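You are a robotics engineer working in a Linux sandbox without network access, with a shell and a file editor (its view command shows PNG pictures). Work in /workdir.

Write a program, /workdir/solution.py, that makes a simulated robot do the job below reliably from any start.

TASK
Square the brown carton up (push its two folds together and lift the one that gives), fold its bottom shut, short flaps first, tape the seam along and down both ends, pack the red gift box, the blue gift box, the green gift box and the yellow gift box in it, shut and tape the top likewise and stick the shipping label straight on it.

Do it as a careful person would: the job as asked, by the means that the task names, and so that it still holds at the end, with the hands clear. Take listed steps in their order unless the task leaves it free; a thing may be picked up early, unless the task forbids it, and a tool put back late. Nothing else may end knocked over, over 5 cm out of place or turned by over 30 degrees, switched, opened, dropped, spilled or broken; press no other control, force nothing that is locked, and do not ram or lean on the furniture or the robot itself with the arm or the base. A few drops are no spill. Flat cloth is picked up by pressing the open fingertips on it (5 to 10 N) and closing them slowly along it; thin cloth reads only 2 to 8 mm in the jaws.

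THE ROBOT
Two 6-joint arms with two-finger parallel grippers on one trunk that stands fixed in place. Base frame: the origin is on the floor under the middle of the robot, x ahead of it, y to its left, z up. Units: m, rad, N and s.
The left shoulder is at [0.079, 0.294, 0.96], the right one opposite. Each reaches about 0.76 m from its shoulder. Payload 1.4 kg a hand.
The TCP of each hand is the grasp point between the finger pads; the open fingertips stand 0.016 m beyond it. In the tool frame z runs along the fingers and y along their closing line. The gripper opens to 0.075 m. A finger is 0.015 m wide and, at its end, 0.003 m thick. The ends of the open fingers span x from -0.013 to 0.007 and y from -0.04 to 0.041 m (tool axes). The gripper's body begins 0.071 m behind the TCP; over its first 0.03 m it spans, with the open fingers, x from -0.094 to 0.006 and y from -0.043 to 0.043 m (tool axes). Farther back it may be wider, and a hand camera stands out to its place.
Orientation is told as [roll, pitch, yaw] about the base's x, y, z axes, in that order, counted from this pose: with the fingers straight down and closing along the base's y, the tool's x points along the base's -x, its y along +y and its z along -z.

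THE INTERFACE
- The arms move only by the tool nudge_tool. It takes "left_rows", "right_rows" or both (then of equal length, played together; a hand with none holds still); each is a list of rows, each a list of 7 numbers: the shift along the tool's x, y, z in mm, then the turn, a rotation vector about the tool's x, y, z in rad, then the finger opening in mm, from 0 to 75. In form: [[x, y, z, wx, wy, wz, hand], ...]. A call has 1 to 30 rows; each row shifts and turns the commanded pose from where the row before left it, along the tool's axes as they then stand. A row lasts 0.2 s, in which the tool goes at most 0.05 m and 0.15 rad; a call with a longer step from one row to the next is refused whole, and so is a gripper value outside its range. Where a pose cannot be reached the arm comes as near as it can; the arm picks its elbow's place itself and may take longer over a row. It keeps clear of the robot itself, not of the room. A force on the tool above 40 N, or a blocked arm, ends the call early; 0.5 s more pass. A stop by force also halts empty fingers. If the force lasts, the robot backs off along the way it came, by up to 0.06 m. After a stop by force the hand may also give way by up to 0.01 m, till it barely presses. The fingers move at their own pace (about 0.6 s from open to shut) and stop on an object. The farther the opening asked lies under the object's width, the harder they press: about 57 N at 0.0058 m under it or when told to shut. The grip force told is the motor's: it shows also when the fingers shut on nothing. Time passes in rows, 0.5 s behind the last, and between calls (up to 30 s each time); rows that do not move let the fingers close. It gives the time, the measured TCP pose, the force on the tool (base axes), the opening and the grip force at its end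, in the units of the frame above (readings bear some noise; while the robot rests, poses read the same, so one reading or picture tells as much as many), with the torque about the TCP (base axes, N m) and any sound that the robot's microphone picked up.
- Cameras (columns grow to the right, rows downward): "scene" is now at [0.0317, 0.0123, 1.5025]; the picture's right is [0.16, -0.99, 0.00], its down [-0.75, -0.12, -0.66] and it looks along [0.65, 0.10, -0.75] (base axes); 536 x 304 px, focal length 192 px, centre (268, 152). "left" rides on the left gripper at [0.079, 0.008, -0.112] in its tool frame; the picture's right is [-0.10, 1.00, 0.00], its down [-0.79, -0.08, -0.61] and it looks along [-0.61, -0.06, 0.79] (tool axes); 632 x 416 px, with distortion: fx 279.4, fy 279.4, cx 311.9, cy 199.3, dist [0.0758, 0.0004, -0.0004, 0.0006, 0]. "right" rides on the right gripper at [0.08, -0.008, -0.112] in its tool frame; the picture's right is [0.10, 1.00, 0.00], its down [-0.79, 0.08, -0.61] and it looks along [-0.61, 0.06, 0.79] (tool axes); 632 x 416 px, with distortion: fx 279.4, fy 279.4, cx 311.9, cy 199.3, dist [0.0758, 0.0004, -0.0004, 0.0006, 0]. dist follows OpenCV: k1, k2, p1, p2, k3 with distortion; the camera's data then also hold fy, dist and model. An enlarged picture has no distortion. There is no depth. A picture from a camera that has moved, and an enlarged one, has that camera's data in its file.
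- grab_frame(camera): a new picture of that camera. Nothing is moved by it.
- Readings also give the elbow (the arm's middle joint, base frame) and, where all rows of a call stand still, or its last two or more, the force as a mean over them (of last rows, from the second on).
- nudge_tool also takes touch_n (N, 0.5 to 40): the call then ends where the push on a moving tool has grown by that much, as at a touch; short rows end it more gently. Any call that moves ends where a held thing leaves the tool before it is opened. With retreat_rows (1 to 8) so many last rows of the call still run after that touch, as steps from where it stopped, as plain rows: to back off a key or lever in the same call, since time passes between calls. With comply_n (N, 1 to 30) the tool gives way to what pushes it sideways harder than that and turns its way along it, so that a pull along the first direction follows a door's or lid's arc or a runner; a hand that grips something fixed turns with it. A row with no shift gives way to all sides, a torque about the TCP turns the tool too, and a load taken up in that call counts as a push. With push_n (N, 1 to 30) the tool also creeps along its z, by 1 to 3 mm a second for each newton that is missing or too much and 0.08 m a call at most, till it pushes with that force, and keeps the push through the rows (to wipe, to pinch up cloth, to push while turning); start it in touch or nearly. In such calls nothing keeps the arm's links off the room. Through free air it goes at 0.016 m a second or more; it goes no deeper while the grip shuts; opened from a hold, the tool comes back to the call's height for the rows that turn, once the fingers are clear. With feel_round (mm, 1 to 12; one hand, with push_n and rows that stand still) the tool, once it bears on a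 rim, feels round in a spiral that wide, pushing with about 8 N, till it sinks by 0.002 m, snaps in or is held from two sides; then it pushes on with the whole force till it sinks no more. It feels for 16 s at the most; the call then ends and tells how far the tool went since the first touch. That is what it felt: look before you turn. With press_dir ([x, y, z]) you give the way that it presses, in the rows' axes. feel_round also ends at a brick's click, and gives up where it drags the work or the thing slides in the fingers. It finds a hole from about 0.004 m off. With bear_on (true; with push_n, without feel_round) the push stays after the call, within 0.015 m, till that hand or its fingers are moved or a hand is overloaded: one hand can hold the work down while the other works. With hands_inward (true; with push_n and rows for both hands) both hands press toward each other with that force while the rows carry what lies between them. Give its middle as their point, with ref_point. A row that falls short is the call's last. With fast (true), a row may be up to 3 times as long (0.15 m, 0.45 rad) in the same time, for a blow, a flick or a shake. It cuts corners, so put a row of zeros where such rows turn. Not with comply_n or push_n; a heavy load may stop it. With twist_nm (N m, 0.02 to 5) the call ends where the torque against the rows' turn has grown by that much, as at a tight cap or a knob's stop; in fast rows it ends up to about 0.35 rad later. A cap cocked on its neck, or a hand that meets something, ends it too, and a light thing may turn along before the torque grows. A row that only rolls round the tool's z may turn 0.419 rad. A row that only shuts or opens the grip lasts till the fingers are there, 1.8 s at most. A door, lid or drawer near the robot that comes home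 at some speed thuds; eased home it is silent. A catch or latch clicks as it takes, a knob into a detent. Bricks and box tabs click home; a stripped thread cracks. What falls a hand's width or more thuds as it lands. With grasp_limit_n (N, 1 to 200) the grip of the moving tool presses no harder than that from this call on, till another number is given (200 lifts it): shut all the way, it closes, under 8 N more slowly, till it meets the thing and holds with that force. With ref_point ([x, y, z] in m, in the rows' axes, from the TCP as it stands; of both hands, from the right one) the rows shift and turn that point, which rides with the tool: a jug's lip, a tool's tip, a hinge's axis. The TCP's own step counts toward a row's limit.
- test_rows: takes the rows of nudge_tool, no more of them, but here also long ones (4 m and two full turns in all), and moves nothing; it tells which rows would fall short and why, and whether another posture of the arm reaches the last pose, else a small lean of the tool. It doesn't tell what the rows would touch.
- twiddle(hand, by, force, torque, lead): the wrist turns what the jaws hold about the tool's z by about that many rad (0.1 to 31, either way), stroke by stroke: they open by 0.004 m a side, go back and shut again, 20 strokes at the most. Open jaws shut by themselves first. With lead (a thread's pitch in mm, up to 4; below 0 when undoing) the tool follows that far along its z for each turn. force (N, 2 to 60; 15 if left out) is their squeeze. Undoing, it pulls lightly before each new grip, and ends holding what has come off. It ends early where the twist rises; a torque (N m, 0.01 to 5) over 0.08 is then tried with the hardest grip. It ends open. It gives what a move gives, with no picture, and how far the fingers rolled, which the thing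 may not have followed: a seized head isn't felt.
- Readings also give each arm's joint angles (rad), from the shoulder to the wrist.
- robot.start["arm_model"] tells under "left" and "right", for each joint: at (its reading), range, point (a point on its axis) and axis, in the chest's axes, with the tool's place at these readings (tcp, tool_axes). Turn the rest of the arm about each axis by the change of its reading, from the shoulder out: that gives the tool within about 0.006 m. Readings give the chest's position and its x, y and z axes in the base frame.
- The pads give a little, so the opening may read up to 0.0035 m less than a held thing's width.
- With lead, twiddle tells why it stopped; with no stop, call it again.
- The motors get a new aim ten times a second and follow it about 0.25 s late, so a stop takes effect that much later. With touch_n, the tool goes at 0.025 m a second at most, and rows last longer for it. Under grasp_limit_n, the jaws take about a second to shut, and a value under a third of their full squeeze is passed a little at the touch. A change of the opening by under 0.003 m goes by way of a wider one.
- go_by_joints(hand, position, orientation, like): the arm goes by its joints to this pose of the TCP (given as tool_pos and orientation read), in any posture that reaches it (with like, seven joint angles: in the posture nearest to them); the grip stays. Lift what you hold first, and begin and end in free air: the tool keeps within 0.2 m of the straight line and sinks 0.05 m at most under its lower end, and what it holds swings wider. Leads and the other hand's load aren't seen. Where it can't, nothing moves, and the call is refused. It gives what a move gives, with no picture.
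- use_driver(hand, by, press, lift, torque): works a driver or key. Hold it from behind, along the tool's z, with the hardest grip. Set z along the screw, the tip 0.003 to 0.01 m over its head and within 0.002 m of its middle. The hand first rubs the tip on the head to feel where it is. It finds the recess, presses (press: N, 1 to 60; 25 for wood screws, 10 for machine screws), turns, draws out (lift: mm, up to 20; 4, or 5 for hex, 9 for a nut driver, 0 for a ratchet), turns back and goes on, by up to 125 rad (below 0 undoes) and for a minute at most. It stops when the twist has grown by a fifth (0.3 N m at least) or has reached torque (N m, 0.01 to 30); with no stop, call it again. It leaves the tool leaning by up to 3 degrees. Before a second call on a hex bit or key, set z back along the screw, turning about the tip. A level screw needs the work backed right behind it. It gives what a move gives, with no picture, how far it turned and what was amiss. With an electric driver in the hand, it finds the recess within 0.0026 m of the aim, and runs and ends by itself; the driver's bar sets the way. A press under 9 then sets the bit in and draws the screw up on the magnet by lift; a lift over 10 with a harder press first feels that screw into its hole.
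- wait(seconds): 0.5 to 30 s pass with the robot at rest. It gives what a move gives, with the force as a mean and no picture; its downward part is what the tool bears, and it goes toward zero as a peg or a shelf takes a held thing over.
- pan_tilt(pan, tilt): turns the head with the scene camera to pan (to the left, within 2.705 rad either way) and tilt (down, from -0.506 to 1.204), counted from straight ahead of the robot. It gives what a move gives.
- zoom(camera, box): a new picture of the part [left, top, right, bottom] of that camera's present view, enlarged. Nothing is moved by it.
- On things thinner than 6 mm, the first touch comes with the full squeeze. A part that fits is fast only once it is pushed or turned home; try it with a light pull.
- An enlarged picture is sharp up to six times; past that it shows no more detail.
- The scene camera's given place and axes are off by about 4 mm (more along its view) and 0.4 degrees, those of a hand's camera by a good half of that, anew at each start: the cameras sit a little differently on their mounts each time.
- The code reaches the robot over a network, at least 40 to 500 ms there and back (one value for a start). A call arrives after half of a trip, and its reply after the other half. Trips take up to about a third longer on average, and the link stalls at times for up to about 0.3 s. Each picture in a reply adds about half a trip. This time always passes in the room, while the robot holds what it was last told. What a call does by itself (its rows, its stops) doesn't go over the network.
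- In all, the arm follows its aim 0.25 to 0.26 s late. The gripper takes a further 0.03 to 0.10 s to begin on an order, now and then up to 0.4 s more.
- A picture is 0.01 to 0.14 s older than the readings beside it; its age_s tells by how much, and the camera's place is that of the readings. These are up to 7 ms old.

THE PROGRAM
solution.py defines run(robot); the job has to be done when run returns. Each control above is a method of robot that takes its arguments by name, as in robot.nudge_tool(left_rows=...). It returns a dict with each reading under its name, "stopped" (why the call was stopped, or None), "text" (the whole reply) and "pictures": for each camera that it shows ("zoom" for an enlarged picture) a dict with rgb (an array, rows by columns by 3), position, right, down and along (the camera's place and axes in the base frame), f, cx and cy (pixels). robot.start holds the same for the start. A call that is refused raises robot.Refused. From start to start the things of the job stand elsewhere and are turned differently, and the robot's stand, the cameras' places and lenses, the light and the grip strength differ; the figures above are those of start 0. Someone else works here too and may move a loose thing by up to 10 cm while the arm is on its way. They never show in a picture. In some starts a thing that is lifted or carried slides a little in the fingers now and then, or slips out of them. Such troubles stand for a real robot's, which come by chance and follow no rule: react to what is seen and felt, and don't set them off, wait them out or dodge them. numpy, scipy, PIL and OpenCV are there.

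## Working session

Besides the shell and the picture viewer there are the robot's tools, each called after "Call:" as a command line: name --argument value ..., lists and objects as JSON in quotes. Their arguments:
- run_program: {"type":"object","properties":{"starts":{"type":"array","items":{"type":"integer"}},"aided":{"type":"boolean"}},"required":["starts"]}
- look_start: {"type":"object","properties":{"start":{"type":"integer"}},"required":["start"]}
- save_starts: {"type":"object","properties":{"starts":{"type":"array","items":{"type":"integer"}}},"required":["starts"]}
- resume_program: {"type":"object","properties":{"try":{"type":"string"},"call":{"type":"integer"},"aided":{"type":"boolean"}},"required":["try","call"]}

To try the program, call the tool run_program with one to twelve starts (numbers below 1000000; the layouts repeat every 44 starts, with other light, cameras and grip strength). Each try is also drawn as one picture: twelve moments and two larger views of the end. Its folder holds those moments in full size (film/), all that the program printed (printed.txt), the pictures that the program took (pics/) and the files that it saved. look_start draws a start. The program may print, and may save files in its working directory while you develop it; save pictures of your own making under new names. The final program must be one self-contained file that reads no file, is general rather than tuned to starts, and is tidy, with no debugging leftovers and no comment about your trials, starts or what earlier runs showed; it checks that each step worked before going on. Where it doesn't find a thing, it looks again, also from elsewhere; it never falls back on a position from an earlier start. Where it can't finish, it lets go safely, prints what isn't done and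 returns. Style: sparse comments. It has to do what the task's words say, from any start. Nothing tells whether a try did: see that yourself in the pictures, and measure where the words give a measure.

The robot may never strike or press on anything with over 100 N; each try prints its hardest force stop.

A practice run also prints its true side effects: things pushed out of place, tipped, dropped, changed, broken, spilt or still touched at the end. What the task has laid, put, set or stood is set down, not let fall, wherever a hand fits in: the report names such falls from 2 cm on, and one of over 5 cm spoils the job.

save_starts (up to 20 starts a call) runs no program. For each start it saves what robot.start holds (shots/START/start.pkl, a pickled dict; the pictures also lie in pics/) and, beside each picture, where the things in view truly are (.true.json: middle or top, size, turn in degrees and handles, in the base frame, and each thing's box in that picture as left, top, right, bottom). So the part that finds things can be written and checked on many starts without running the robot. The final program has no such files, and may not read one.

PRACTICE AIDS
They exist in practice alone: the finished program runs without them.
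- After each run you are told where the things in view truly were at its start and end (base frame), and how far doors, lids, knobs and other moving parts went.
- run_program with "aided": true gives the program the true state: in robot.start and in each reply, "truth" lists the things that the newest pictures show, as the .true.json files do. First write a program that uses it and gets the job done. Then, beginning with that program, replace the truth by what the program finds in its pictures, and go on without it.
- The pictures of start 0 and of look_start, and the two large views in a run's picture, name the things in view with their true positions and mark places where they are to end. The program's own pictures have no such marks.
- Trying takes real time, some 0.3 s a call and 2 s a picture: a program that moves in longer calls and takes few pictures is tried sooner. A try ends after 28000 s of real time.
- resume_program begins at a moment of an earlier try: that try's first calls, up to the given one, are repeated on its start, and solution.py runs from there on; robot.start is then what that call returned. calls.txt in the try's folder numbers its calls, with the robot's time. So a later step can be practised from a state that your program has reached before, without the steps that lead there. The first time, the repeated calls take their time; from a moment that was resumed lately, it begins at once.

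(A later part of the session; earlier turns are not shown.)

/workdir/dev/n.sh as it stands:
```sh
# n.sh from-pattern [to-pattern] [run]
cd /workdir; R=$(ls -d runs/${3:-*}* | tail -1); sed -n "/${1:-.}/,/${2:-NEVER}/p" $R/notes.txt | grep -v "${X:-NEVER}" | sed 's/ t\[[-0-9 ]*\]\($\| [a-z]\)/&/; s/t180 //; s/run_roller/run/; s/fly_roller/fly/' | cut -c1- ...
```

Call:
run_program --starts '[0,2,3,4,5,7,8,11,13,16,17,18]' --aided true

```text
start 0: the program ran to its end; ended at 1266 s after 520 calls; force stops 0; side effects: none; picture: runs/051_start0/film.png
truly, at the start (base frame, m): brown carton middle [0.473, 0.026, 0.742], turned -83.0 degrees; red gift box middle [0.431, 0.24, 0.756], turned -108.0 degrees; brown carton inside top [0.433, 0.021, 0.818], turned -83.0 degrees; blue gift box middle [0.441, 0.378, 0.756], turned 86.0 degrees; green gift box middle [0.575, 0.186, 0.756], turned 89.0 degrees; yellow gift box middle [0.538, 0.314, 0.756], turned -4.0 degrees; shipping label middle [0.743, -0.279, 0.815], turned -99.0 degrees; brown carton front bottom flap middle [0.389, 0.016, 0.742], turned to 0.0 degrees (shut 90.0, open 0.0); brown carton back bottom flap middle [0.407, -0.133, 0.751], turned to 0.0 degrees (shut 90.0, open 0.0); brown carton left bottom flap middle [0.389, 0.051, 0.748], turned to 0.0 degrees (shut 90.0, open 0.0); brown carton left wall middle [0.469, 0.061, 0.748], turned to 2.0 degrees (shut 90.0, open 0.0); brown carton back wall middle [0.49, -0.123, 0.751], turned to 178.0 degrees (shut 90.0, open 0.0); brown carton left top flap middle [0.548, 0.07, 0.748], turned to 0.0 degrees (shut 90.0, open 0.0); brown carton front top flap middle [0.556, 0.036, 0.742], turned to 0.0 degrees (shut 90.0, open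 0.0); brown carton back top flap middle [0.573, -0.113, 0.751], turned to 0.0 degrees (shut 90.0, open 0.0)
truly, at the end (base frame, m): brown carton middle [0.383, 0.075, 0.787], turned 22.0 degrees; green gift box middle [0.46, -0.022, 0.763], turned -65.0 degrees; yellow gift box middle [0.423, 0.044, 0.762], turned 113.0 degrees; shipping label middle [0.743, -0.279, 0.815], turned -99.0 degrees; brown carton front top flap middle [0.394, 0.047, 0.856], turned to 52.7 degrees (shut 90.0, open 0.0)
truly, parts that move: brown carton front bottom flap turns from 90 (shut) to 0 (open) degrees: 0 at the start, -0.1 to 90.3 on the way, 90 at the end; brown carton back bottom flap turns from 90 (shut) to 0 (open) degrees: 0 at the start, 0 to 90.3 on the way, 90 at the end; brown carton left bottom flap turns from 90 (shut) to 0 (open) degrees: 0 at the start, 0 to 135.5 on the way, 89.7 at the end; brown carton left wall turns from 90 (shut) to 0 (open) degrees: 2 at the start, 2 to 135 on the way, 89.3 at the end; brown carton back wall turns from 90 (shut) to 0 (open) degrees: 178 at the start, 45 to 178 on the way, 90.7 at the end; brown carton left top flap turns from 90 (shut) to 0 (open) degrees: 0 at the start, -2.4 to 117.6 on the way, 87.6 at the end; brown carton front top flap turns from 90 (shut) to 0 (open) degrees: 0 at the start, -1.9 to 90.3 on the way, 52.7 at the end; brown carton back top flap turns from 90 (shut) to 0 (open) degrees: 0 at the start, -1.5 to 90.3 on the way, 52.9 at the end
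Could not tape the top: the tape has parted early.
Could not tape the top: the tape has parted early.
Could not tape the top: the tape has parted early.
GAVE UP at 18

start 2: the program ran to its end; ended at 1386 s after 562 calls; force stops 0; side effects: none; picture: runs/051_start2/film.png
truly, at the start (base frame, m): brown carton middle [0.36, 0.085, 0.742], turned -90.0 degrees; red gift box middle [0.539, 0.101, 0.756], turned 111.0 degrees; brown carton inside top [0.32, 0.085, 0.818], turned -90.0 degrees; blue gift box middle [0.543, 0.271, 0.756], turned -169.0 degrees; green gift box middle [0.304, 0.26, 0.756], turned -80.0 degrees; yellow gift box middle [0.408, 0.466, 0.756], turned -123.0 degrees; shipping label middle [0.58, -0.27, 0.815], turned -90.0 degrees; red tape gun middle [0.384, -0.381, 0.769], turned 10.0 degrees; brown carton left bottom flap middle [0.28, 0.12, 0.748], turned to 0.0 degrees (shut 90.0, open 0.0); brown carton left wall middle [0.36, 0.12, 0.748], turned to 2.0 degrees (shut 90.0, open 0.0); brown carton front bottom flap middle [0.276, 0.085, 0.742], turned to 0.0 degrees (shut 90.0, open 0.0); brown carton left top flap middle [0.44, 0.12, 0.748], turned to 0.0 degrees (shut 90.0, open 0.0); brown carton front top flap middle [0.444, 0.085, 0.742], turned to 0.0 degrees (shut 90.0, open 0.0); brown carton right bottom flap middle [0.28, -0.1, 0.744], turned to -0.0 degrees (shut 90.0, open 0.0); brown carton right wall middle [0.36, -0.1, 0.744], turned to 2.0 degrees (shut 90.0, open 0.0); label feeder middle [0.606, -0.27, 0.777], turned -90.0 degrees
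truly, at the end (base frame, m): brown carton middle [0.376, 0.071, 0.787], turned 20.0 degrees; yellow gift box middle [0.416, 0.041, 0.762], turned 112.0 degrees; shipping label middle [0.409, -0.024, 0.835], turned -70.0 degrees; red tape gun middle [0.398, -0.383, 0.769], turned 9.0 degrees
truly, parts that move: brown carton left bottom flap turns from 90 (shut) to 0 (open) degrees: 0 at the start, 0 to 138.5 on the way, 89.7 at the end; brown carton left wall turns from 90 (shut) to 0 (open) degrees: 2 at the start, 2 to 135 on the way, 90.1 at the end; brown carton front bottom flap turns from 90 (shut) to 0 (open) degrees: 0 at the start, -0.7 to 90.3 on the way, 90 at the end; brown carton left top flap turns from 90 (shut) to 0 (open) degrees: 0 at the start, -1.8 to 114.6 on the way, 89.8 at the end; brown carton front top flap turns from 90 (shut) to 0 (open) degrees: 0 at the start, -3.9 to 90.2 on the way, 90.1 at the end; brown carton right bottom flap turns from 90 (shut) to 0 (open) degrees: -0 at the start, -0 to 130.4 on the way, 89.7 at the end; brown carton right wall turns from 90 (shut) to 0 (open) degrees: 2 at the start, 2 to 135 on the way, 90.1 at the end; brown carton back bottom flap turns from 90 (shut) to 0 (open) degrees: 0 at the start, 0 to 90.3 on the way, 90 at the end

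start 3: the program ran to its end; ended at 1536 s after 707 calls; force stops 0; side effects: none; picture: runs/051_start3/film.png
truly, at the start (base frame, m): red gift box middle [0.39, 0.347, 0.756], turned -70.0 degrees; brown carton inside top [0.47, -0.015, 0.818], turned -90.0 degrees; blue gift box middle [0.49, 0.346, 0.756], turned -169.0 degrees; green gift box middle [0.702, 0.083, 0.756], turned 136.0 degrees; yellow gift box middle [0.57, 0.179, 0.756], turned -36.0 degrees; shipping label middle [0.73, -0.37, 0.815], turned -90.0 degrees; brown carton left bottom flap middle [0.43, 0.02, 0.748], turned to 0.0 degrees (shut 90.0, open 0.0); brown carton back bottom flap middle [0.426, -0.165, 0.751], turned to 0.0 degrees (shut 90.0, open 0.0); brown carton front bottom flap middle [0.426, -0.015, 0.742], turned to 0.0 degrees (shut 90.0, open 0.0); brown carton right bottom flap middle [0.43, -0.2, 0.744], turned to -0.0 degrees (shut 90.0, open 0.0); brown carton left wall middle [0.51, 0.02, 0.748], turned to 2.0 degrees (shut 90.0, open 0.0); brown carton back wall middle [0.51, -0.165, 0.751], turned to 178.0 degrees (shut 90.0, open 0.0); brown carton left top flap middle [0.59, 0.02, 0.748], turned to 0.0 degrees (shut 90.0, open 0.0); brown carton front top flap middle [0.594, -0.015, 0.742], turned to 0.0 degrees (shut 90.0, open 0.0); brown carton back top flap middle [0.594, -0.165, 0.751], turned to 0.0 degrees (shut 90.0, open 0.0)
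truly, at the end (base frame, m): brown carton middle [0.368, 0.078, 0.787], turned 24.0 degrees; green gift box middle [0.449, -0.017, 0.763], turned 119.0 degrees; yellow gift box middle [0.413, 0.045, 0.762], turned -64.0 degrees; shipping label middle [0.73, -0.37, 0.815], turned -90.0 degrees; brown carton front top flap middle [0.379, 0.052, 0.859], turned to 47.9 degrees (shut 90.0, open 0.0)
truly, parts that move: brown carton left bottom flap turns from 90 (shut) to 0 (open) degrees: 0 at the start, 0 to 135.7 on the way, 89.7 at the end; brown carton back bottom flap turns from 90 (shut) to 0 (open) degrees: 0 at the start, 0 to 90.3 on the way, 90 at the end; brown carton front bottom flap turns from 90 (shut) to 0 (open) degrees: 0 at the start, -0.6 to 90.3 on the way, 90 at the end; brown carton right bottom flap turns from 90 (shut) to 0 (open) degrees: -0 at the start, -0 to 130.5 on the way, 89.7 at the end; brown carton left wall turns from 90 (shut) to 0 (open) degrees: 2 at the start, 2 to 135 on the way, 88.1 at the end; brown carton back wall turns from 90 (shut) to 0 (open) degrees: 178 at the start, 45 to 178 on the way, 91.9 at the end; brown carton left top flap turns from 90 (shut) to 0 (open) degrees: 0 at the start, -1.5 to 119 on the way, 88.4 at the end; brown carton front top flap turns from 90 (shut) to 0 (open) degrees: 0 at the start, -3.1 to 90.3 on the way, 47.9 at the end
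Could not square the carton: the flat carton does not slide to the work place.
Could not square the carton: the flat carton does not slide to the work place.
Could not tape the top: the tape has parted early.
Could not tape the top: the tape has parted early.
Could not tape the top: the tape has parted early.
GAVE UP at 18

start 4: the program ran to its end; ended at 1294 s after 563 calls; force stops 0; side effects: none; picture: runs/051_start4/film.png
truly, at the start (base frame, m): brown carton middle [0.445, -0.197, 0.742], turned -109.0 degrees; red gift box middle [0.437, 0.113, 0.756], turned -172.0 degrees; brown carton inside top [0.408, -0.184, 0.818], turned -109.0 degrees; blue gift box middle [0.406, 0.006, 0.756], turned 114.0 degrees; green gift box middle [0.423, 0.337, 0.756], turned 25.0 degrees; yellow gift box middle [0.595, 0.099, 0.756], turned -36.0 degrees; shipping label middle [0.696, -0.387, 0.815], turned -76.0 degrees; brown carton left bottom flap middle [0.381, -0.137, 0.748], turned to 0.0 degrees (shut 90.0, open 0.0); brown carton front bottom flap middle [0.366, -0.169, 0.742], turned to 0.0 degrees (shut 90.0, open 0.0); brown carton left wall middle [0.457, -0.164, 0.748], turned to 2.0 degrees (shut 90.0, open 0.0); brown carton back bottom flap middle [0.316, -0.31, 0.751], turned to 0.0 degrees (shut 90.0, open 0.0); brown carton back wall middle [0.395, -0.338, 0.751], turned to 178.0 degrees (shut 90.0, open 0.0); brown carton left top flap middle [0.532, -0.191, 0.748], turned to 0.0 degrees (shut 90.0, open 0.0); brown carton front top flap middle [0.524, -0.225, 0.742], turned to 0.0 degrees (shut 90.0, open 0.0); brown carton back top flap middle [0.474, -0.366, 0.751], turned to 0.0 degrees (shut 90.0, open 0.0);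 red tape gun middle [0.44, -0.559, 0.769], turned -8.0 degrees
truly, at the end (base frame, m): brown carton middle [0.403, 0.046, 0.787], turned 17.0 degrees; red gift box middle [0.383, -0.076, 0.763], turned 106.0 degrees; blue gift box middle [0.363, -0.007, 0.763], turned -72.0 degrees; green gift box middle [0.466, -0.057, 0.762], turned -71.0 degrees; yellow gift box middle [0.442, 0.014, 0.762], turned 108.0 degrees; shipping label middle [0.696, -0.387, 0.815], turned -76.0 degrees
truly, parts that move: brown carton left bottom flap turns from 90 (shut) to 0 (open) degrees: 0 at the start, 0 to 132.9 on the way, 89.7 at the end; brown carton front bottom flap turns from 90 (shut) to 0 (open) degrees: 0 at the start, -0.3 to 90.3 on the way, 90 at the end; brown carton left wall turns from 90 (shut) to 0 (open) degrees: 2 at the start, 2 to 135 on the way, 88 at the end; brown carton back bottom flap turns from 90 (shut) to 0 (open) degrees: 0 at the start, 0 to 90.3 on the way, 90 at the end; brown carton back wall turns from 90 (shut) to 0 (open) degrees: 178 at the start, 45 to 178 on the way, 92 at the end; brown carton left top flap turns from 90 (shut) to 0 (open) degrees: 0 at the start, -2.1 to 114.3 on the way, 88.4 at the end; brown carton front top flap turns from 90 (shut) to 0 (open) degrees: 0 at the start, -3.2 to 90.2 on the way, 48.8 at the end; brown carton back top flap turns from 90 (shut) to 0 (open) degrees: 0 at the start, -1.5 to 90.3 on the way, 53 at the end
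Could not tape the top: the tape has parted early.
Could not tape the top: the tape has parted early.
Could not tape the top: the tape has parted early.
GAVE UP at 18

start 5: the program ran to its end; ended at 1358 s after 569 calls; force stops 0; side effects: none; picture: runs/051_start5/film.png
truly, at the start (base frame, m): brown carton middle [0.389, 0.022, 0.742], turned -85.0 degrees; red gift box middle [0.498, 0.183, 0.756], turned 2.0 degrees; brown carton inside top [0.349, 0.019, 0.818], turned -85.0 degrees; blue gift box middle [0.66, 0.092, 0.756], turned -35.0 degrees; green gift box middle [0.607, 0.224, 0.756], turned -79.0 degrees; yellow gift box middle [0.428, 0.386, 0.756], turned 111.0 degrees; shipping label middle [0.634, -0.301, 0.815], turned -62.0 degrees; brown carton back bottom flap middle [0.319, -0.135, 0.751], turned to 0.0 degrees (shut 90.0, open 0.0); brown carton back wall middle [0.403, -0.127, 0.751], turned to 178.0 degrees (shut 90.0, open 0.0); brown carton front bottom flap middle [0.305, 0.015, 0.742], turned to 0.0 degrees (shut 90.0, open 0.0); brown carton left bottom flap middle [0.306, 0.05, 0.748], turned to 0.0 degrees (shut 90.0, open 0.0); brown carton back top flap middle [0.486, -0.119, 0.751], turned to 0.0 degrees (shut 90.0, open 0.0); brown carton left wall middle [0.386, 0.057, 0.748], turned to 2.0 degrees (shut 90.0, open 0.0); brown carton front top flap middle [0.472, 0.03, 0.742], turned to 0.0 degrees (shut 90.0, open 0.0); brown carton left top flap middle [0.465, 0.064, 0.748], turned to 0.0 degrees (shut 90.0, open 0.0); label feeder middle [0.657, -0.289, 0.777], turned -62.0 degrees
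truly, at the end (base frame, m): brown carton middle [0.4, 0.06, 0.787], turned 17.0 degrees; green gift box middle [0.469, -0.043, 0.763], turned -71.0 degrees; yellow gift box middle [0.438, 0.024, 0.762], turned -71.0 degrees; shipping label middle [0.634, -0.301, 0.815], turned -62.0 degrees
truly, parts that move: brown carton back bottom flap turns from 90 (shut) to 0 (open) degrees: 0 at the start, 0 to 90.3 on the way, 90 at the end; brown carton back wall turns from 90 (shut) to 0 (open) degrees: 178 at the start, 45 to 178 on the way, 92.3 at the end; brown carton front bottom flap turns from 90 (shut) to 0 (open) degrees: 0 at the start, -0.4 to 90.3 on the way, 90 at the end; brown carton left bottom flap turns from 90 (shut) to 0 (open) degrees: 0 at the start, 0 to 139.7 on the way, 89.7 at the end; brown carton back top flap turns from 90 (shut) to 0 (open) degrees: 0 at the start, -1.5 to 90.3 on the way, 53.1 at the end; brown carton left wall turns from 90 (shut) to 0 (open) degrees: 2 at the start, 2 to 135 on the way, 87.7 at the end; brown carton front top flap turns from 90 (shut) to 0 (open) degrees: 0 at the start, -4.1 to 90.3 on the way, 53 at the end; brown carton left top flap turns from 90 (shut) to 0 (open) degrees: 0 at the start, -1.9 to 120.3 on the way, 88.7 at the end
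Could not tape the bottom: a move was stopped (stopped in row 2 (left hand): the arm was blocked (hand on something outside); the commanded pose is now the measured one).
Could not tape the top: the tape has parted early.
Could not tape the top: the tape has parted early.
Could not tape the top: the tape gun has slipped out of the fingers.
GAVE UP at 18

start 7: the program ran to its end; ended at 1132 s after 559 calls; force stops 0; side effects: none; picture: runs/051_start7/film.png
truly, at the start (base frame, m): brown carton middle [0.519, 0.055, 0.742], turned -85.0 degrees; red gift box middle [0.336, 0.184, 0.756], turned -10.0 degrees; brown carton inside top [0.48, 0.052, 0.818], turned -85.0 degrees; blue gift box middle [0.485, 0.228, 0.756], turned 105.0 degrees; green gift box middle [0.333, 0.368, 0.756], turned 75.0 degrees; yellow gift box middle [0.601, 0.262, 0.756], turned 77.0 degrees; shipping label middle [0.703, -0.235, 0.815], turned -119.0 degrees; brown carton back bottom flap middle [0.449, -0.102, 0.751], turned to 0.0 degrees (shut 90.0, open 0.0); brown carton front bottom flap middle [0.436, 0.048, 0.742], turned to 0.0 degrees (shut 90.0, open 0.0); brown carton left bottom flap middle [0.437, 0.083, 0.748], turned to 0.0 degrees (shut 90.0, open 0.0); brown carton back wall middle [0.533, -0.094, 0.751], turned to 178.0 degrees (shut 90.0, open 0.0); brown carton left wall middle [0.516, 0.09, 0.748], turned to 2.0 degrees (shut 90.0, open 0.0); brown carton back top flap middle [0.616, -0.087, 0.751], turned to 0.0 degrees (shut 90.0, open 0.0); red tape gun middle [0.417, -0.368, 0.769], turned 11.0 degrees; brown carton front top flap middle [0.603, 0.063, 0.742], turned to 0.0 degrees (shut 90.0, open 0.0); brown carton left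 top flap middle [0.596, 0.097, 0.748], turned to 0.0 degrees (shut 90.0, open 0.0)
truly, at the end (base frame, m): brown carton middle [0.377, 0.076, 0.787], turned 21.0 degrees; yellow gift box middle [0.413, 0.041, 0.762], turned -68.0 degrees; shipping label middle [0.416, -0.021, 0.835], turned -69.0 degrees; red tape gun middle [0.416, -0.37, 0.769], turned 10.0 degrees
truly, parts that move: brown carton back bottom flap turns from 90 (shut) to 0 (open) degrees: 0 at the start, 0 to 90.3 on the way, 90 at the end; brown carton front bottom flap turns from 90 (shut) to 0 (open) degrees: 0 at the start, -0.9 to 90.3 on the way, 90 at the end; brown carton left bottom flap turns from 90 (shut) to 0 (open) degrees: 0 at the start, 0 to 136.9 on the way, 89.7 at the end; brown carton back wall turns from 90 (shut) to 0 (open) degrees: 178 at the start, 45 to 178 on the way, 88.9 at the end; brown carton left wall turns from 90 (shut) to 0 (open) degrees: 2 at the start, 2 to 135 on the way, 91.1 at the end; brown carton back top flap turns from 90 (shut) to 0 (open) degrees: 0 at the start, -1.6 to 90.3 on the way, 90.3 at the end; brown carton front top flap turns from 90 (shut) to 0 (open) degrees: 0 at the start, -2.5 to 90.3 on the way, 90.2 at the end; brown carton left top flap turns from 90 (shut) to 0 (open) degrees: 0 at the start, -2.3 to 123.6 on the way, 90 at the end

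start 8: the program ran to its end; ended at 1186 s after 550 calls; force stops 1, the hardest at 40 N; side effects: none; picture: runs/051_start8/film.png
truly, at the start (base frame, m): brown carton middle [0.41, 0.085, 0.742], turned -90.0 degrees; red gift box middle [0.436, 0.294, 0.756], turned -61.0 degrees; brown carton inside top [0.37, 0.085, 0.818], turned -90.0 degrees; blue gift box middle [0.623, 0.241, 0.756], turned 27.0 degrees; green gift box middle [0.397, 0.485, 0.756], turned 129.0 degrees; yellow gift box middle [0.533, 0.367, 0.756], turned -2.0 degrees; shipping label middle [0.63, -0.27, 0.815], turned -90.0 degrees; brown carton back bottom flap middle [0.326, -0.065, 0.751], turned to 0.0 degrees (shut 90.0, open 0.0); brown carton back wall middle [0.41, -0.065, 0.751], turned to 178.0 degrees (shut 90.0, open 0.0); brown carton front bottom flap middle [0.326, 0.085, 0.742], turned to 0.0 degrees (shut 90.0, open 0.0); brown carton left bottom flap middle [0.33, 0.12, 0.748], turned to 0.0 degrees (shut 90.0, open 0.0); brown carton back top flap middle [0.494, -0.065, 0.751], turned to 0.0 degrees (shut 90.0, open 0.0); brown carton left wall middle [0.41, 0.12, 0.748], turned to 2.0 degrees (shut 90.0, open 0.0); brown carton front top flap middle [0.494, 0.085, 0.742], turned to 0.0 degrees (shut 90.0, open 0.0); brown carton left top flap middle [0.49, 0.12, 0.748], turned to 0.0 degrees (shut 90.0, open 0.0); red tape gun middle [0.434, -0.381, 0.769], turned 10.0 degrees
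truly, at the end (base frame, m): brown carton middle [0.394, 0.057, 0.787], turned 14.0 degrees; green gift box middle [0.452, -0.052, 0.762], turned -72.0 degrees; yellow gift box middle [0.434, 0.019, 0.762], turned 106.0 degrees; shipping label middle [0.63, -0.27, 0.815], turned -90.0 degrees; red tape gun middle [0.431, -0.382, 0.769], turned 9.0 degrees; brown carton back top flap middle [0.428, -0.061, 0.856], turned to 53.0 degrees (shut 90.0, open 0.0)
truly, parts that move: brown carton back bottom flap turns from 90 (shut) to 0 (open) degrees: 0 at the start, 0 to 90.3 on the way, 90 at the end; brown carton back wall turns from 90 (shut) to 0 (open) degrees: 178 at the start, 45 to 178 on the way, 91.9 at the end; brown carton front bottom flap turns from 90 (shut) to 0 (open) degrees: 0 at the start, -0.6 to 90.3 on the way, 90 at the end; brown carton left bottom flap turns from 90 (shut) to 0 (open) degrees: 0 at the start, 0 to 139.6 on the way, 89.7 at the end; brown carton back top flap turns from 90 (shut) to 0 (open) degrees: 0 at the start, -1.4 to 90.3 on the way, 53 at the end; brown carton left wall turns from 90 (shut) to 0 (open) degrees: 2 at the start, 2 to 135 on the way, 88.1 at the end; brown carton front top flap turns from 90 (shut) to 0 (open) degrees: 0 at the start, -2.1 to 90.3 on the way, 53 at the end; brown carton left top flap turns from 90 (shut) to 0 (open) degrees: 0 at the start, -1.7 to 119 on the way, 88.5 at the end
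Could not put the tape gun back after the bottom: a move was stopped (stopped in row 1 (right hand): the force on the tool passed its limit at 40 N (the readings are from after the stop); the commanded pose is now the measured one).
Could not tape the top: the tape has parted early.
Could not tape the top: the tape has parted early.
Could not tape the top: the tape has parted early.
GAVE UP at 18

start 11: the program ran to its end; ended at 1245 s after 563 calls; force stops 0; side effects: none; picture: runs/051_start11/film.png
truly, at the start (base frame, m): brown carton middle [0.419, 0.139, 0.742], turned -79.0 degrees; red gift box middle [0.342, 0.477, 0.756], turned 157.0 degrees; brown carton inside top [0.381, 0.132, 0.818], turned -79.0 degrees; blue gift box middle [0.198, 0.501, 0.756], turned 155.0 degrees; green gift box middle [0.359, 0.362, 0.756], turned 118.0 degrees; yellow gift box middle [0.518, 0.314, 0.756], turned 89.0 degrees; shipping label middle [0.555, -0.182, 0.815], turned -108.0 degrees; brown carton back bottom flap middle [0.365, -0.024, 0.751], turned to 0.0 degrees (shut 90.0, open 0.0); brown carton front bottom flap middle [0.337, 0.124, 0.742], turned to 0.0 degrees (shut 90.0, open 0.0); brown carton left bottom flap middle [0.334, 0.159, 0.748], turned to 0.0 degrees (shut 90.0, open 0.0); brown carton back wall middle [0.447, -0.008, 0.751], turned to 178.0 degrees (shut 90.0, open 0.0); brown carton left wall middle [0.413, 0.174, 0.748], turned to 2.0 degrees (shut 90.0, open 0.0); brown carton back top flap middle [0.53, 0.008, 0.751], turned to 0.0 degrees (shut 90.0, open 0.0); brown carton front top flap middle [0.502, 0.155, 0.742], turned to 0.0 degrees (shut 90.0, open 0.0); brown carton left top flap middle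 [0.491, 0.189, 0.748], turned to 0.0 degrees (shut 90.0, open 0.0); label feeder middle [0.58, -0.19, 0.777], turned -108.0 degrees
truly, at the end (base frame, m): brown carton middle [0.402, 0.062, 0.787], turned 17.0 degrees; green gift box middle [0.468, -0.041, 0.763], turned 110.0 degrees; yellow gift box middle [0.435, 0.026, 0.762], turned -72.0 degrees; shipping label middle [0.555, -0.182, 0.815], turned -108.0 degrees; red tape gun middle [0.354, -0.362, 0.769], turned 2.0 degrees; brown carton back top flap middle [0.439, -0.055, 0.856], turned to 52.9 degrees (shut 90.0, open 0.0)
truly, parts that move: brown carton back bottom flap turns from 90 (shut) to 0 (open) degrees: 0 at the start, -1.6 to 90.3 on the way, 90 at the end; brown carton front bottom flap turns from 90 (shut) to 0 (open) degrees: 0 at the start, -2.2 to 90.3 on the way, 90 at the end; brown carton left bottom flap turns from 90 (shut) to 0 (open) degrees: 0 at the start, 0 to 137.7 on the way, 89.7 at the end; brown carton back wall turns from 90 (shut) to 0 (open) degrees: 178 at the start, 45 to 178 on the way, 90.8 at the end; brown carton left wall turns from 90 (shut) to 0 (open) degrees: 2 at the start, 2 to 135 on the way, 89.2 at the end; brown carton back top flap turns from 90 (shut) to 0 (open) degrees: 0 at the start, -2.9 to 90.3 on the way, 52.9 at the end; brown carton front top flap turns from 90 (shut) to 0 (open) degrees: 0 at the start, -3.4 to 89.2 on the way, 51.7 at the end; brown carton left top flap turns from 90 (shut) to 0 (open) degrees: 0 at the start, -2 to 120 on the way, 87.6 at the end
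Could not tape the top: the tape has parted early.
Could not tape the top: the tape has parted early.
Could not tape the top: the tape has parted early.
GAVE UP at 18

start 13: the program ran to its end; ended at 752 s after 361 calls; force stops 0; side effects: none; picture: runs/051_start13/film.png
truly, at the start (base frame, m): brown carton middle [0.322, -0.05, 0.742], turned -84.0 degrees; red gift box middle [0.496, -0.046, 0.756], turned 135.0 degrees; brown carton inside top [0.282, -0.054, 0.818], turned -84.0 degrees; blue gift box middle [0.364, 0.355, 0.756], turned -178.0 degrees; green gift box middle [0.253, 0.146, 0.756], turned -178.0 degrees; yellow gift box middle [0.399, 0.221, 0.756], turned -74.0 degrees; shipping label middle [0.633, -0.345, 0.815], turned -125.0 degrees; brown carton left wall middle [0.318, -0.015, 0.748], turned to 2.0 degrees (shut 90.0, open 0.0); brown carton back wall middle [0.337, -0.199, 0.751], turned to 178.0 degrees (shut 90.0, open 0.0); brown carton front bottom flap middle [0.238, -0.058, 0.742], turned to 0.0 degrees (shut 90.0, open 0.0); brown carton left bottom flap middle [0.239, -0.023, 0.748], turned to 0.0 degrees (shut 90.0, open 0.0); brown carton back bottom flap middle [0.253, -0.207, 0.751], turned to 0.0 degrees (shut 90.0, open 0.0); brown carton front top flap middle [0.405, -0.042, 0.742], turned to 0.0 degrees (shut 90.0, open 0.0); brown carton left top flap middle [0.398, -0.007, 0.748], turned to 0.0 degrees (shut 90.0, open 0.0); brown carton back top flap middle [0.42, -0.191, 0.751], turned to 0.0 degrees (shut 90.0, open 0.0); leaflet middle [0.681, -0.019, 0.873], turned -85.0 degrees
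truly, at the end (base frame, m): brown carton middle [0.302, 0.06, 0.787], turned 90.0 degrees; red gift box middle [0.569, -0.038, 0.756], turned 138.0 degrees; brown carton inside top [0.379, 0.059, 0.748], turned 90.0 degrees; blue gift box middle [0.364, 0.355, 0.756], turned -178.0 degrees; green gift box middle [0.283, 0.266, 0.756], turned -91.0 degrees; yellow gift box middle [0.551, 0.386, 0.756], turned 179.0 degrees; shipping label middle [0.633, -0.345, 0.815], turned -125.0 degrees; brown carton right top flap middle [0.379, 0.17, 0.868], turned to 0.0 degrees (shut 90.0, open 0.0); red tape gun middle [0.362, -0.444, 0.769], turned 27.0 degrees; brown carton front top flap middle [0.303, 0.06, 0.871], turned to 1.3 degrees (shut 90.0, open 0.0); brown carton right wall middle [0.38, 0.17, 0.788], turned to 91.2 degrees (shut 90.0, open 0.0); brown carton left top flap middle [0.378, -0.054, 0.868], turned to 0.1 degrees (shut 90.0, open 0.0); brown carton back top flap middle [0.455, 0.056, 0.872], turned to 1.4 degrees (shut 90.0, open 0.0)
truly, parts that move: brown carton left wall turns from 90 (shut) to 0 (open) degrees: 2 at the start, 2 to 135 on the way, 91.2 at the end; brown carton back wall turns from 90 (shut) to 0 (open) degrees: 178 at the start, 45 to 178 on the way, 88.8 at the end; brown carton front bottom flap turns from 90 (shut) to 0 (open) degrees: 0 at the start, -1.5 to 90.2 on the way, 90 at the end; brown carton left bottom flap turns from 90 (shut) to 0 (open) degrees: 0 at the start, 0 to 137.4 on the way, 89.7 at the end; brown carton back bottom flap turns from 90 (shut) to 0 (open) degrees: 0 at the start, -1.5 to 90.3 on the way, 89.6 at the end; brown carton front top flap turns from 90 (shut) to 0 (open) degrees: 0 at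 the start, -3.3 to 10.4 on the way, 1.3 at the end; brown carton left top flap turns from 90 (shut) to 0 (open) degrees: 0 at the start, 0 to 0.1 on the way, 0.1 at the end; brown carton back top flap turns from 90 (shut) to 0 (open) degrees: 0 at the start, -0.6 to 2.1 on the way, 1.4 at the end
Could not turn it across: the carton is no longer where it was.
Could not turn it across: the carton is no longer where it was.
Could not pack the red gift box: the red gift box does not go into the carton.
Could not pack the red gift box: the red gift box does not go into the carton.
Could not pack the red gift box: the red gift box does not go into the carton.
GAVE UP at 11

start 16: the program ran to its end; ended at 1381 s after 656 calls; force stops 0; side effects: none; picture: runs/051_start16/film.png
truly, at the start (base frame, m): brown carton middle [0.374, 0.057, 0.742], turned -14.0 degrees; red gift box middle [0.616, 0.304, 0.756], turned -86.0 degrees; brown carton inside top [0.364, 0.019, 0.818], turned -14.0 degrees; blue gift box middle [0.339, 0.305, 0.756], turned 81.0 degrees; green gift box middle [0.501, 0.222, 0.756], turned -14.0 degrees; yellow gift box middle [0.52, 0.392, 0.756], turned 78.0 degrees; shipping label middle [0.717, -0.185, 0.815], turned -100.0 degrees; brown carton left bottom flap middle [0.32, -0.011, 0.748], turned to 0.0 degrees (shut 90.0, open 0.0); brown carton front bottom flap middle [0.353, -0.024, 0.742], turned to 0.0 degrees (shut 90.0, open 0.0); brown carton left wall middle [0.34, 0.066, 0.748], turned to 2.0 degrees (shut 90.0, open 0.0); brown carton left top flap middle [0.36, 0.144, 0.748], turned to 0.0 degrees (shut 90.0, open 0.0); brown carton front top flap middle [0.395, 0.139, 0.742], turned to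 0.0 degrees (shut 90.0, open 0.0); brown carton back bottom flap middle [0.499, -0.061, 0.751], turned to 0.0 degrees (shut 90.0, open 0.0); brown carton back wall middle [0.519, 0.02, 0.751], turned to 178.0 degrees (shut 90.0, open 0.0); brown carton back top flap middle [0.54, 0.101, 0.751], turned to 0.0 degrees (shut 90.0, open 0.0); red tape gun middle [0.493, -0.259, 0.769], turned 25.0 degrees
truly, at the end (base frame, m): brown carton middle [0.368, 0.076, 0.787], turned 21.0 degrees; green gift box middle [0.443, -0.021, 0.763], turned 114.0 degrees; yellow gift box middle [0.408, 0.045, 0.762], turned -68.0 degrees; shipping label middle [0.717, -0.185, 0.815], turned -100.0 degrees; brown carton front top flap middle [0.379, 0.048, 0.856], turned to 52.8 degrees (shut 90.0, open 0.0); red tape gun middle [0.491, -0.298, 0.769], turned 26.0 degrees
truly, parts that move: brown carton left bottom flap turns from 90 (shut) to 0 (open) degrees: 0 at the start, 0 to 135.7 on the way, 89.7 at the end; brown carton front bottom flap turns from 90 (shut) to 0 (open) degrees: 0 at the start, -2.2 to 90.3 on the way, 90 at the end; brown carton left wall turns from 90 (shut) to 0 (open) degrees: 2 at the start, 2 to 135 on the way, 89 at the end; brown carton left top flap turns from 90 (shut) to 0 (open) degrees: 0 at the start, -2.1 to 122.5 on the way, 87.9 at the end; brown carton front top flap turns from 90 (shut) to 0 (open) degrees: 0 at the start, -2.7 to 90.3 on the way, 52.8 at the end; brown carton back bottom flap turns from 90 (shut) to 0 (open) degrees: 0 at the start, -1.5 to 90.3 on the way, 90 at the end; brown carton back wall turns from 90 (shut) to 0 (open) degrees: 178 at the start, 45 to 178 on the way, 91 at the end; brown carton back top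 flap turns from 90 (shut) to 0 (open) degrees: 0 at the start, -1.8 to 90.3 on the way, 52.9 at the end
Could not tape the bottom: the tape has parted early.
Could not tape the top: the tape has parted early.
Could not tape the top: the tape has parted early.
Could not tape the top: the tape has parted early.
GAVE UP at 18

start 17: the program ran to its end; ended at 1390 s after 656 calls; force stops 0; side effects: none; picture: runs/051_start17/film.png
truly, at the start (base frame, m): brown carton middle [0.419, -0.135, 0.742], turned -70.0 degrees; red gift box middle [0.566, 0.156, 0.756], turned -67.0 degrees; brown carton inside top [0.382, -0.148, 0.818], turned -70.0 degrees; blue gift box middle [0.446, 0.224, 0.756], turned 6.0 degrees; green gift box middle [0.331, 0.236, 0.756], turned -166.0 degrees; yellow gift box middle [0.432, 0.063, 0.756], turned -154.0 degrees; shipping label middle [0.645, -0.384, 0.815], turned -97.0 degrees; brown carton left bottom flap middle [0.332, -0.13, 0.748], turned to 0.0 degrees (shut 90.0, open 0.0); brown carton front bottom flap middle [0.341, -0.164, 0.742], turned to 0.0 degrees (shut 90.0, open 0.0); brown carton left wall middle [0.407, -0.102, 0.748], turned to 2.0 degrees (shut 90.0, open 0.0); brown carton back bottom flap middle [0.393, -0.304, 0.751], turned to 0.0 degrees (shut 90.0, open 0.0); brown carton back wall middle [0.472, -0.275, 0.751], turned to 178.0 degrees (shut 90.0, open 0.0); brown carton left top flap middle [0.482, -0.074, 0.748], turned to 0.0 degrees (shut 90.0, open 0.0); brown carton front top flap middle [0.498, -0.105, 0.742], turned to 0.0 degrees (shut 90.0, open 0.0); brown carton back top flap middle [0.55, -0.246, 0.751], turned to 0.0 degrees (shut 90.0, open 0.0)
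truly, at the end (base frame, m): brown carton middle [0.467, 0.151, 0.787], turned -52.0 degrees; blue gift box middle [0.395, 0.168, 0.763], turned -142.0 degrees; yellow gift box middle [0.448, 0.102, 0.762], turned 40.0 degrees; shipping label middle [0.645, -0.384, 0.815], turned -97.0 degrees; brown carton left top flap middle [0.362, 0.16, 0.831], turned to 87.2 degrees (shut 90.0, open 0.0); brown carton front top flap middle [0.447, 0.135, 0.862], turned to 41.2 degrees (shut 90.0, open 0.0); brown carton left wall middle [0.338, 0.19, 0.787], turned to 88.9 degrees (shut 90.0, open 0.0); brown carton back top flap middle [0.371, 0.072, 0.857], turned to 51.6 degrees (shut 90.0, open 0.0)
truly, parts that move: brown carton left bottom flap turns from 90 (shut) to 0 (open) degrees: 0 at the start, 0 to 133.2 on the way, 89.7 at the end; brown carton front bottom flap turns from 90 (shut) to 0 (open) degrees: 0 at the start, 0 to 90.3 on the way, 90 at the end; brown carton left wall turns from 90 (shut) to 0 (open) degrees: 2 at the start, 2 to 135 on the way, 88.9 at the end; brown carton back bottom flap turns from 90 (shut) to 0 (open) degrees: 0 at the start, 0 to 90.3 on the way, 90 at the end; brown carton back wall turns from 90 (shut) to 0 (open) degrees: 178 at the start, 45 to 178 on the way, 91.1 at the end; brown carton left top flap turns from 90 (shut) to 0 (open) degrees: 0 at the start, -1.5 to 120.8 on the way, 87.2 at the end; brown carton front top flap turns from 90 (shut) to 0 (open) degrees: 0 at the start, -3.8 to 90.2 on the way, 41.2 at the end; brown carton back top flap turns from 90 (shut) to 0 (open) degrees: 0 at the start, -2.6 to 90.3 on the way, 51.6 at the end
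Could not tape the bottom: the tape is not cut.
Could not tape the top: the tape has parted early.
Could not tape the top: the tape has parted early.
Could not tape the top: the tape has parted early.
GAVE UP at 18

start 18: the program ran to its end; ended at 1284 s after 621 calls; force stops 0; side effects: none; picture: runs/051_start18/film.png
truly, at the start (base frame, m): brown carton middle [0.439, -0.082, 0.742], turned -66.0 degrees; red gift box middle [0.575, 0.373, 0.756], turned 149.0 degrees; brown carton inside top [0.403, -0.097, 0.818], turned -66.0 degrees; blue gift box middle [0.401, 0.245, 0.756], turned 33.0 degrees; green gift box middle [0.677, 0.068, 0.756], turned 125.0 degrees; yellow gift box middle [0.508, 0.123, 0.756], turned -36.0 degrees; shipping label middle [0.749, -0.417, 0.815], turned -74.0 degrees; brown carton front bottom flap middle [0.362, -0.115, 0.742], turned to 0.0 degrees (shut 90.0, open 0.0); brown carton left bottom flap middle [0.352, -0.082, 0.748], turned to 0.0 degrees (shut 90.0, open 0.0); brown carton back bottom flap middle [0.422, -0.252, 0.751], turned to 0.0 degrees (shut 90.0, open 0.0); brown carton left wall middle [0.425, -0.049, 0.748], turned to 2.0 degrees (shut 90.0, open 0.0); brown carton back wall middle [0.499, -0.219, 0.751], turned to 178.0 degrees (shut 90.0, open 0.0); brown carton front top flap middle [0.516, -0.048, 0.742], turned to 0.0 degrees (shut 90.0, open 0.0); brown carton left top flap middle [0.498, -0.017, 0.748], turned to 0.0 degrees (shut 90.0, open 0.0); brown carton back top flap middle [0.576, -0.185, 0.751], turned to 0.0 degrees (shut 90.0, open 0.0); red tape gun middle [0.518, -0.532, 0.769], turned -3.0 degrees
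truly, at the end (base frame, m): brown carton middle [0.413, 0.041, 0.787], turned 14.0 degrees; green gift box middle [0.473, -0.067, 0.763], turned -73.0 degrees; yellow gift box middle [0.451, 0.005, 0.762], turned 106.0 degrees; shipping label middle [0.749, -0.417, 0.815], turned -74.0 degrees; brown carton back top flap middle [0.446, -0.077, 0.856], turned to 52.9 degrees (shut 90.0, open 0.0)
truly, parts that move: brown carton front bottom flap turns from 90 (shut) to 0 (open) degrees: 0 at the start, -0.2 to 90.3 on the way, 90 at the end; brown carton left bottom flap turns from 90 (shut) to 0 (open) degrees: 0 at the start, 0 to 135.6 on the way, 89.7 at the end; brown carton back bottom flap turns from 90 (shut) to 0 (open) degrees: 0 at the start, 0 to 90.3 on the way, 90 at the end; brown carton left wall turns from 90 (shut) to 0 (open) degrees: 2 at the start, 2 to 135 on the way, 88.9 at the end; brown carton back wall turns from 90 (shut) to 0 (open) degrees: 178 at the start, 45 to 178 on the way, 91.1 at the end; brown carton front top flap turns from 90 (shut) to 0 (open) degrees: 0 at the start, -2.1 to 87.5 on the way, 46.8 at the end; brown carton left top flap turns from 90 (shut) to 0 (open) degrees: 0 at the start, -2 to 120.1 on the way, 87.6 at the end; brown carton back top flap turns from 90 (shut) to 0 (open) degrees: 0 at the start, -1.7 to 90.3 on the way, 52.9 at the end
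Could not tape the top: the tape has parted early.
Could not tape the top: the tape has parted early.
Could not tape the top: the tape has parted early.
GAVE UP at 18
```

```bash
cd /workdir; cat > dev/s.sh <<'EOF'
# summary of a multi-start run
cd /workdir; for d in $(ls -d runs/$1_* | sort -V); do echo "$(basename $d): $(grep '^==' $d/notes.txt | tail -1)"; grep -E "FAILED|## label|   > (stopped|.* out of reach)" $d/notes.txt | cut -c1-${W:-210} | sed 's/^/     /'; done
EOF
bash dev/s.sh 051
```

```text
051_start0: == 18 tape the top @424 1020s
     FAILED tape the top Trouble('the tape has parted early') tape_seam:1580 tape_far_end:1538 need_tape:1524
     FAILED tape the top Trouble('the tape has parted early') tape_seam:1580 tape_far_end:1538 need_tape:1524
     FAILED tape the top Trouble('the tape has parted early') tape_seam:1580 tape_far_end:1538 need_tape:1524
051_start2: == end @562 1386s
051_start3: == 18 tape the top @583 1260s
     FAILED square the carton Trouble('the flat carton does not slide to the work place') square:1206 bring_flat:1162
     FAILED square the carton Trouble('the flat carton does not slide to the work place') square:1206 bring_flat:1162
     FAILED tape the top Trouble('the tape has parted early') tape_seam:1580 tape_far_end:1538 need_tape:1524
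     FAILED tape the top Trouble('the tape has parted early') tape_seam:1581 tape_top:1556 need_tape:1524
     FAILED tape the top Trouble('the tape has parted early') tape_seam:1580 tape_far_end:1538 need_tape:1524
051_start4: == 18 tape the top @452 1031s
     FAILED tape the top Trouble('the tape has parted early') tape_seam:1580 tape_far_end:1538 need_tape:1524
     FAILED tape the top Trouble('the tape has parted early') tape_seam:1580 tape_far_end:1538 need_tape:1524
     FAILED tape the top Trouble('the tape has parted early') tape_seam:1580 tape_far_end:1538 need_tape:1524
051_start5: == 18 tape the top @483 1151s
        > stopped in row 2 (left hand): the arm was blocked (hand on something outside); the commanded pose is now the measured one
     FAILED tape the bottom Trouble('a move was stopped (stopped in row 2 (left hand): the arm was blocked (hand on something outside); the commanded pose is now the measured one)') tape_seam:1580 tape_far_end:1535 
        > right hand out of reach, approached as far as the arm can: row 1 (row 1: the arm can't take that pose from this posture; short by 0.0 m and 0.07 rad)
        > right hand out of reach, approached as far as the arm can: row 1 (row 1: the arm can't take that pose from this posture; short by 0.0 m and 0.052 rad)
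     FAILED tape the top Trouble('the tape has parted early') tape_seam:1580 tape_far_end:1538 need_tape:1524
        > right hand out of reach, approached as far as the arm can: row 1 (row 1: the arm can't take that pose from this posture; short by 0.0 m and 0.052 rad)
     FAILED tape the top Trouble('the tape has parted early') tape_seam:1580 tape_far_end:1538 need_tape:1524
        > right hand out of reach, approached as far as the arm can: row 1 (row 1: the arm can't take that pose from this posture; short by 0.0 m and 0.07 rad)
        > stopped in row 2 (right hand): the held thing left the tool; the commanded pose is now the measured one
     FAILED tape the top Trouble('the tape gun has slipped out of the fingers') tape_seam:1579 sg:1877 see_gun:1474 need_gun:1413
051_start7: == end @559 1132s
051_start8: == 18 tape the top @457 976s
        > stopped in row 4 (left hand): the held thing left the tool; the commanded pose is now the measured one
        > stopped in row 1 (right hand): the force on the tool passed its limit at 40 N (the readings are from after the stop); the commanded pose is now the measured one
     FAILED put the tape gun back after the bottom Trouble('a move was stopped (stopped in row 1 (right hand): the force on the tool passed its limit at 40 N (the readings are from after the stop); the commanded pos
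     FAILED tape the top Trouble('the tape has parted early') tape_seam:1580 tape_far_end:1538 need_tape:1524
     FAILED tape the top Trouble('the tape has parted early') tape_seam:1580 tape_far_end:1538 need_tape:1524
     FAILED tape the top Trouble('the tape has parted early') tape_seam:1580 tape_far_end:1538 need_tape:1524
051_start11: == 18 tape the top @461 1011s
     FAILED tape the top Trouble('the tape has parted early') tape_seam:1580 tape_far_end:1538 need_tape:1524
     FAILED tape the top Trouble('the tape has parted early') tape_seam:1580 tape_far_end:1538 need_tape:1524
     FAILED tape the top Trouble('the tape has parted early') tape_seam:1580 tape_far_end:1538 need_tape:1524
051_start13: == 11 pack the red gift box @314 705s
     FAILED turn it across Trouble('the carton is no longer where it was') turn_across:1298 turn_box:1287 confirm_box:921
     FAILED turn it across Trouble('the carton is no longer where it was') turn_across:1298 turn_box:1287 confirm_box:921
     FAILED pack the red gift box Trouble('the red gift box does not go into the carton') <lambda>:1694 pack:1132
     FAILED pack the red gift box Trouble('the red gift box does not go into the carton') <lambda>:1694 pack:1132
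     FAILED pack the red gift box Trouble('the red gift box does not go into the carton') <lambda>:1694 pack:1132
051_start16: == 18 tape the top @557 1162s
     FAILED tape the bottom Trouble('the tape has parted early') tape_seam:1582 tape_near_end:1566 need_tape:1524
     FAILED tape the top Trouble('the tape has parted early') tape_seam:1580 tape_far_end:1538 need_tape:1524
     FAILED tape the top Trouble('the tape has parted early') tape_seam:1580 tape_far_end:1538 need_tape:1524
     FAILED tape the top Trouble('the tape has parted early') tape_seam:1580 tape_far_end:1538 need_tape:1524
051_start17: == 18 tape the top @546 1151s
     FAILED tape the bottom Trouble('the tape is not cut') tape_seam:1582 tape_near_end:1571
     FAILED tape the top Trouble('the tape has parted early') tape_seam:1580 tape_far_end:1538 need_tape:1524
        > right hand out of reach, approached as far as the arm can: row 1 (row 1: the arm can't take that pose from this posture; short by 0.0 m and 0.07 rad)
     FAILED tape the top Trouble('the tape has parted early') tape_seam:1580 tape_far_end:1538 need_tape:1524
     FAILED tape the top Trouble('the tape has parted early') tape_seam:1581 tape_top:1556 need_tape:1524
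        > right hand out of reach, approached as far as the arm can: row 1 (row 1: the arm can't take that pose from this posture; short by 0.0 m and 0.052 rad)
051_start18: == 18 tape the top @484 993s
        > stopped in row 4 (left hand): the held thing left the tool; the commanded pose is now the measured one
        > stopped in row 9 (right hand): the held thing left the tool; the commanded pose is now the measured one
     FAILED tape the top Trouble('the tape has parted early') tape_seam:1580 tape_far_end:1538 need_tape:1524
     FAILED tape the top Trouble('the tape has parted early') tape_seam:1580 tape_far_end:1538 need_tape:1524
     FAILED tape the top Trouble('the tape has parted early') tape_seam:1580 tape_far_end:1538 need_tape:1524
        > stopped in row 3 (right hand): the held thing left the tool; the commanded pose is now the measured one
```

```bash
cd /workdir && for s in 0 4 11 7; do W=120 bash dev/n.sh "== 18" "FAILED\|tape_top:" 051_start$s | sed -n '/tape_seam/,$p' | head -13 | sed 's/ w[0-9]* b\[.*\]//; s/ w[0-9]* t\[.*\]//; s/ t0//'; echo; done
```

```text
 #434 tape_seam:1578 r(558 59 877) e(7 -1 -5) F(3 1 -3) w22 B(414 5 787) y23
   hold (-40 -17 -24) 22
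 #437 fly:1528 (-141 5 -48) p73 d(0 0) T(-135 8 -49) B(414 5 787) y23
 #438 bear_down:1531 l(409 0 843) e(1 -0 -0) F(-1 0 13) w75 B(414 5 787) y23
 #439 run:1514 (-128 2 -50) p75 d(0 0) T(-126 7 -49) B(414 5 787) y23 rip
 #440 run:1514 (-131 -1 -22) p75 d(5 -1) T(-124 2 -21) B(414 5 787) y23 snap, rip
FAILED tape the top Trouble('the tape has parted early') tape_seam:1580 tape_far_end:1538 need_tape:1524

 #467 tape_seam:1578 r(548 49 873) e(-1 -6 -9) F(1 -1 -4) w22 B(405 1 787) y21
   hold (-39 -18 -24) 21
 #470 fly:1528 (-144 6 -26) p73 d(0 0) T(-146 11 -34) B(405 1 787) y21
 #471 bear_down:1531 l(405 8 840) e(0 8 -3) F(-0 1 11) w74 B(405 1 787) y21
 #472 run:1514 (-120 3 -45) p78 d(0 0) T(-125 10 -54) B(405 1 787) y21 rip
 #473 run:1514 (-118 3 -42) p77 d(3 -1) T(-124 10 -51) B(405 1 787) y21
 #474 run:1514 (-118 3 -35) p77 d(6 -2) T(-126 5 -43) B(405 1 787) y21 snap, rip
FAILED tape the top Trouble('the tape has parted early') tape_seam:1580 tape_far_end:1538 need_tape:1524

 #472 tape_seam:1578 r(545 53 875) e(-0 -1 -8) F(0 0 -5) w22 B(407 8 787) y20
   hold (-42 -17 -19) 5
 #475 fly:1528 (-135 0 -46) p77 d(0 0) T(-131 -1 -56) B(407 8 787) y20
 #476 bear_down:1531 l(391 5 841) e(-7 4 -2) F(-1 2 13) w75 B(407 8 787) y20
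 #477 run:1514 (-124 0 -49) p77 d(0 0) T(-125 0 -60) B(407 8 787) y20 rip
 #478 run:1514 (-123 0 -46) p76 d(4 -0) T(-125 0 -59) B(407 8 787) y20
 #479 run:1514 (-122 0 -31) p77 d(10 -0) T(-125 0 -44) B(407 8 787) y20 rip, snap, ri
FAILED tape the top Trouble('the tape has parted early') tape_seam:1580 tape_far_end:1538 need_tape:1524

 #466 tape_seam:1578 r(541 55 872) e(-2 -4 -11) F(-2 -0 -4) w22 B(409 7 787) y20
   hold (-42 -18 -20) 22
 #469 fly:1528 (-135 1 -43) p73 d(0 0) T(-130 -1 -42) B(410 7 787) y20
 #470 bear_down:1531 l(398 4 841) e(-1 0 -1) F(-1 1 13) w75 B(410 7 787) y20
 #471 run:1514 (-122 -0 -46) p75 d(0 0) T(-126 -0 -43) B(410 7 787) y20 rip
 #472 run:1514 (-120 -2 -45) p75 d(3 0) T(-126 -1 -43) B(410 7 787) y20
 #473 run:1514 (-115 -0 -30) p75 d(8 1) T(-124 4 -29) B(404 5 787) y21 rip
 #474 run:1514 (-115 -0 -16) p74 d(8 1) T(-124 4 -15) B(404 5 787) y21 rip
 #475 run:1514 (-115 0 -15) p74 d(5 1) T(-124 4 -15) B(404 5 787) y21
 #476 run:1514 (-114 1 -9) p74 d(7 1) T(-124 3 -6) B(404 5 787) y21
 #477 bear_down:1531 l(398 4 841) e(-0 0 -1) F(-1 1 11) w75 B(404 5 787) y21
 #478 fly:1528 (-116 1 29) p71 d(0 0) T(-120 3 30) B(404 5 787) y21
   hold (-41 -18 -23) 22
```

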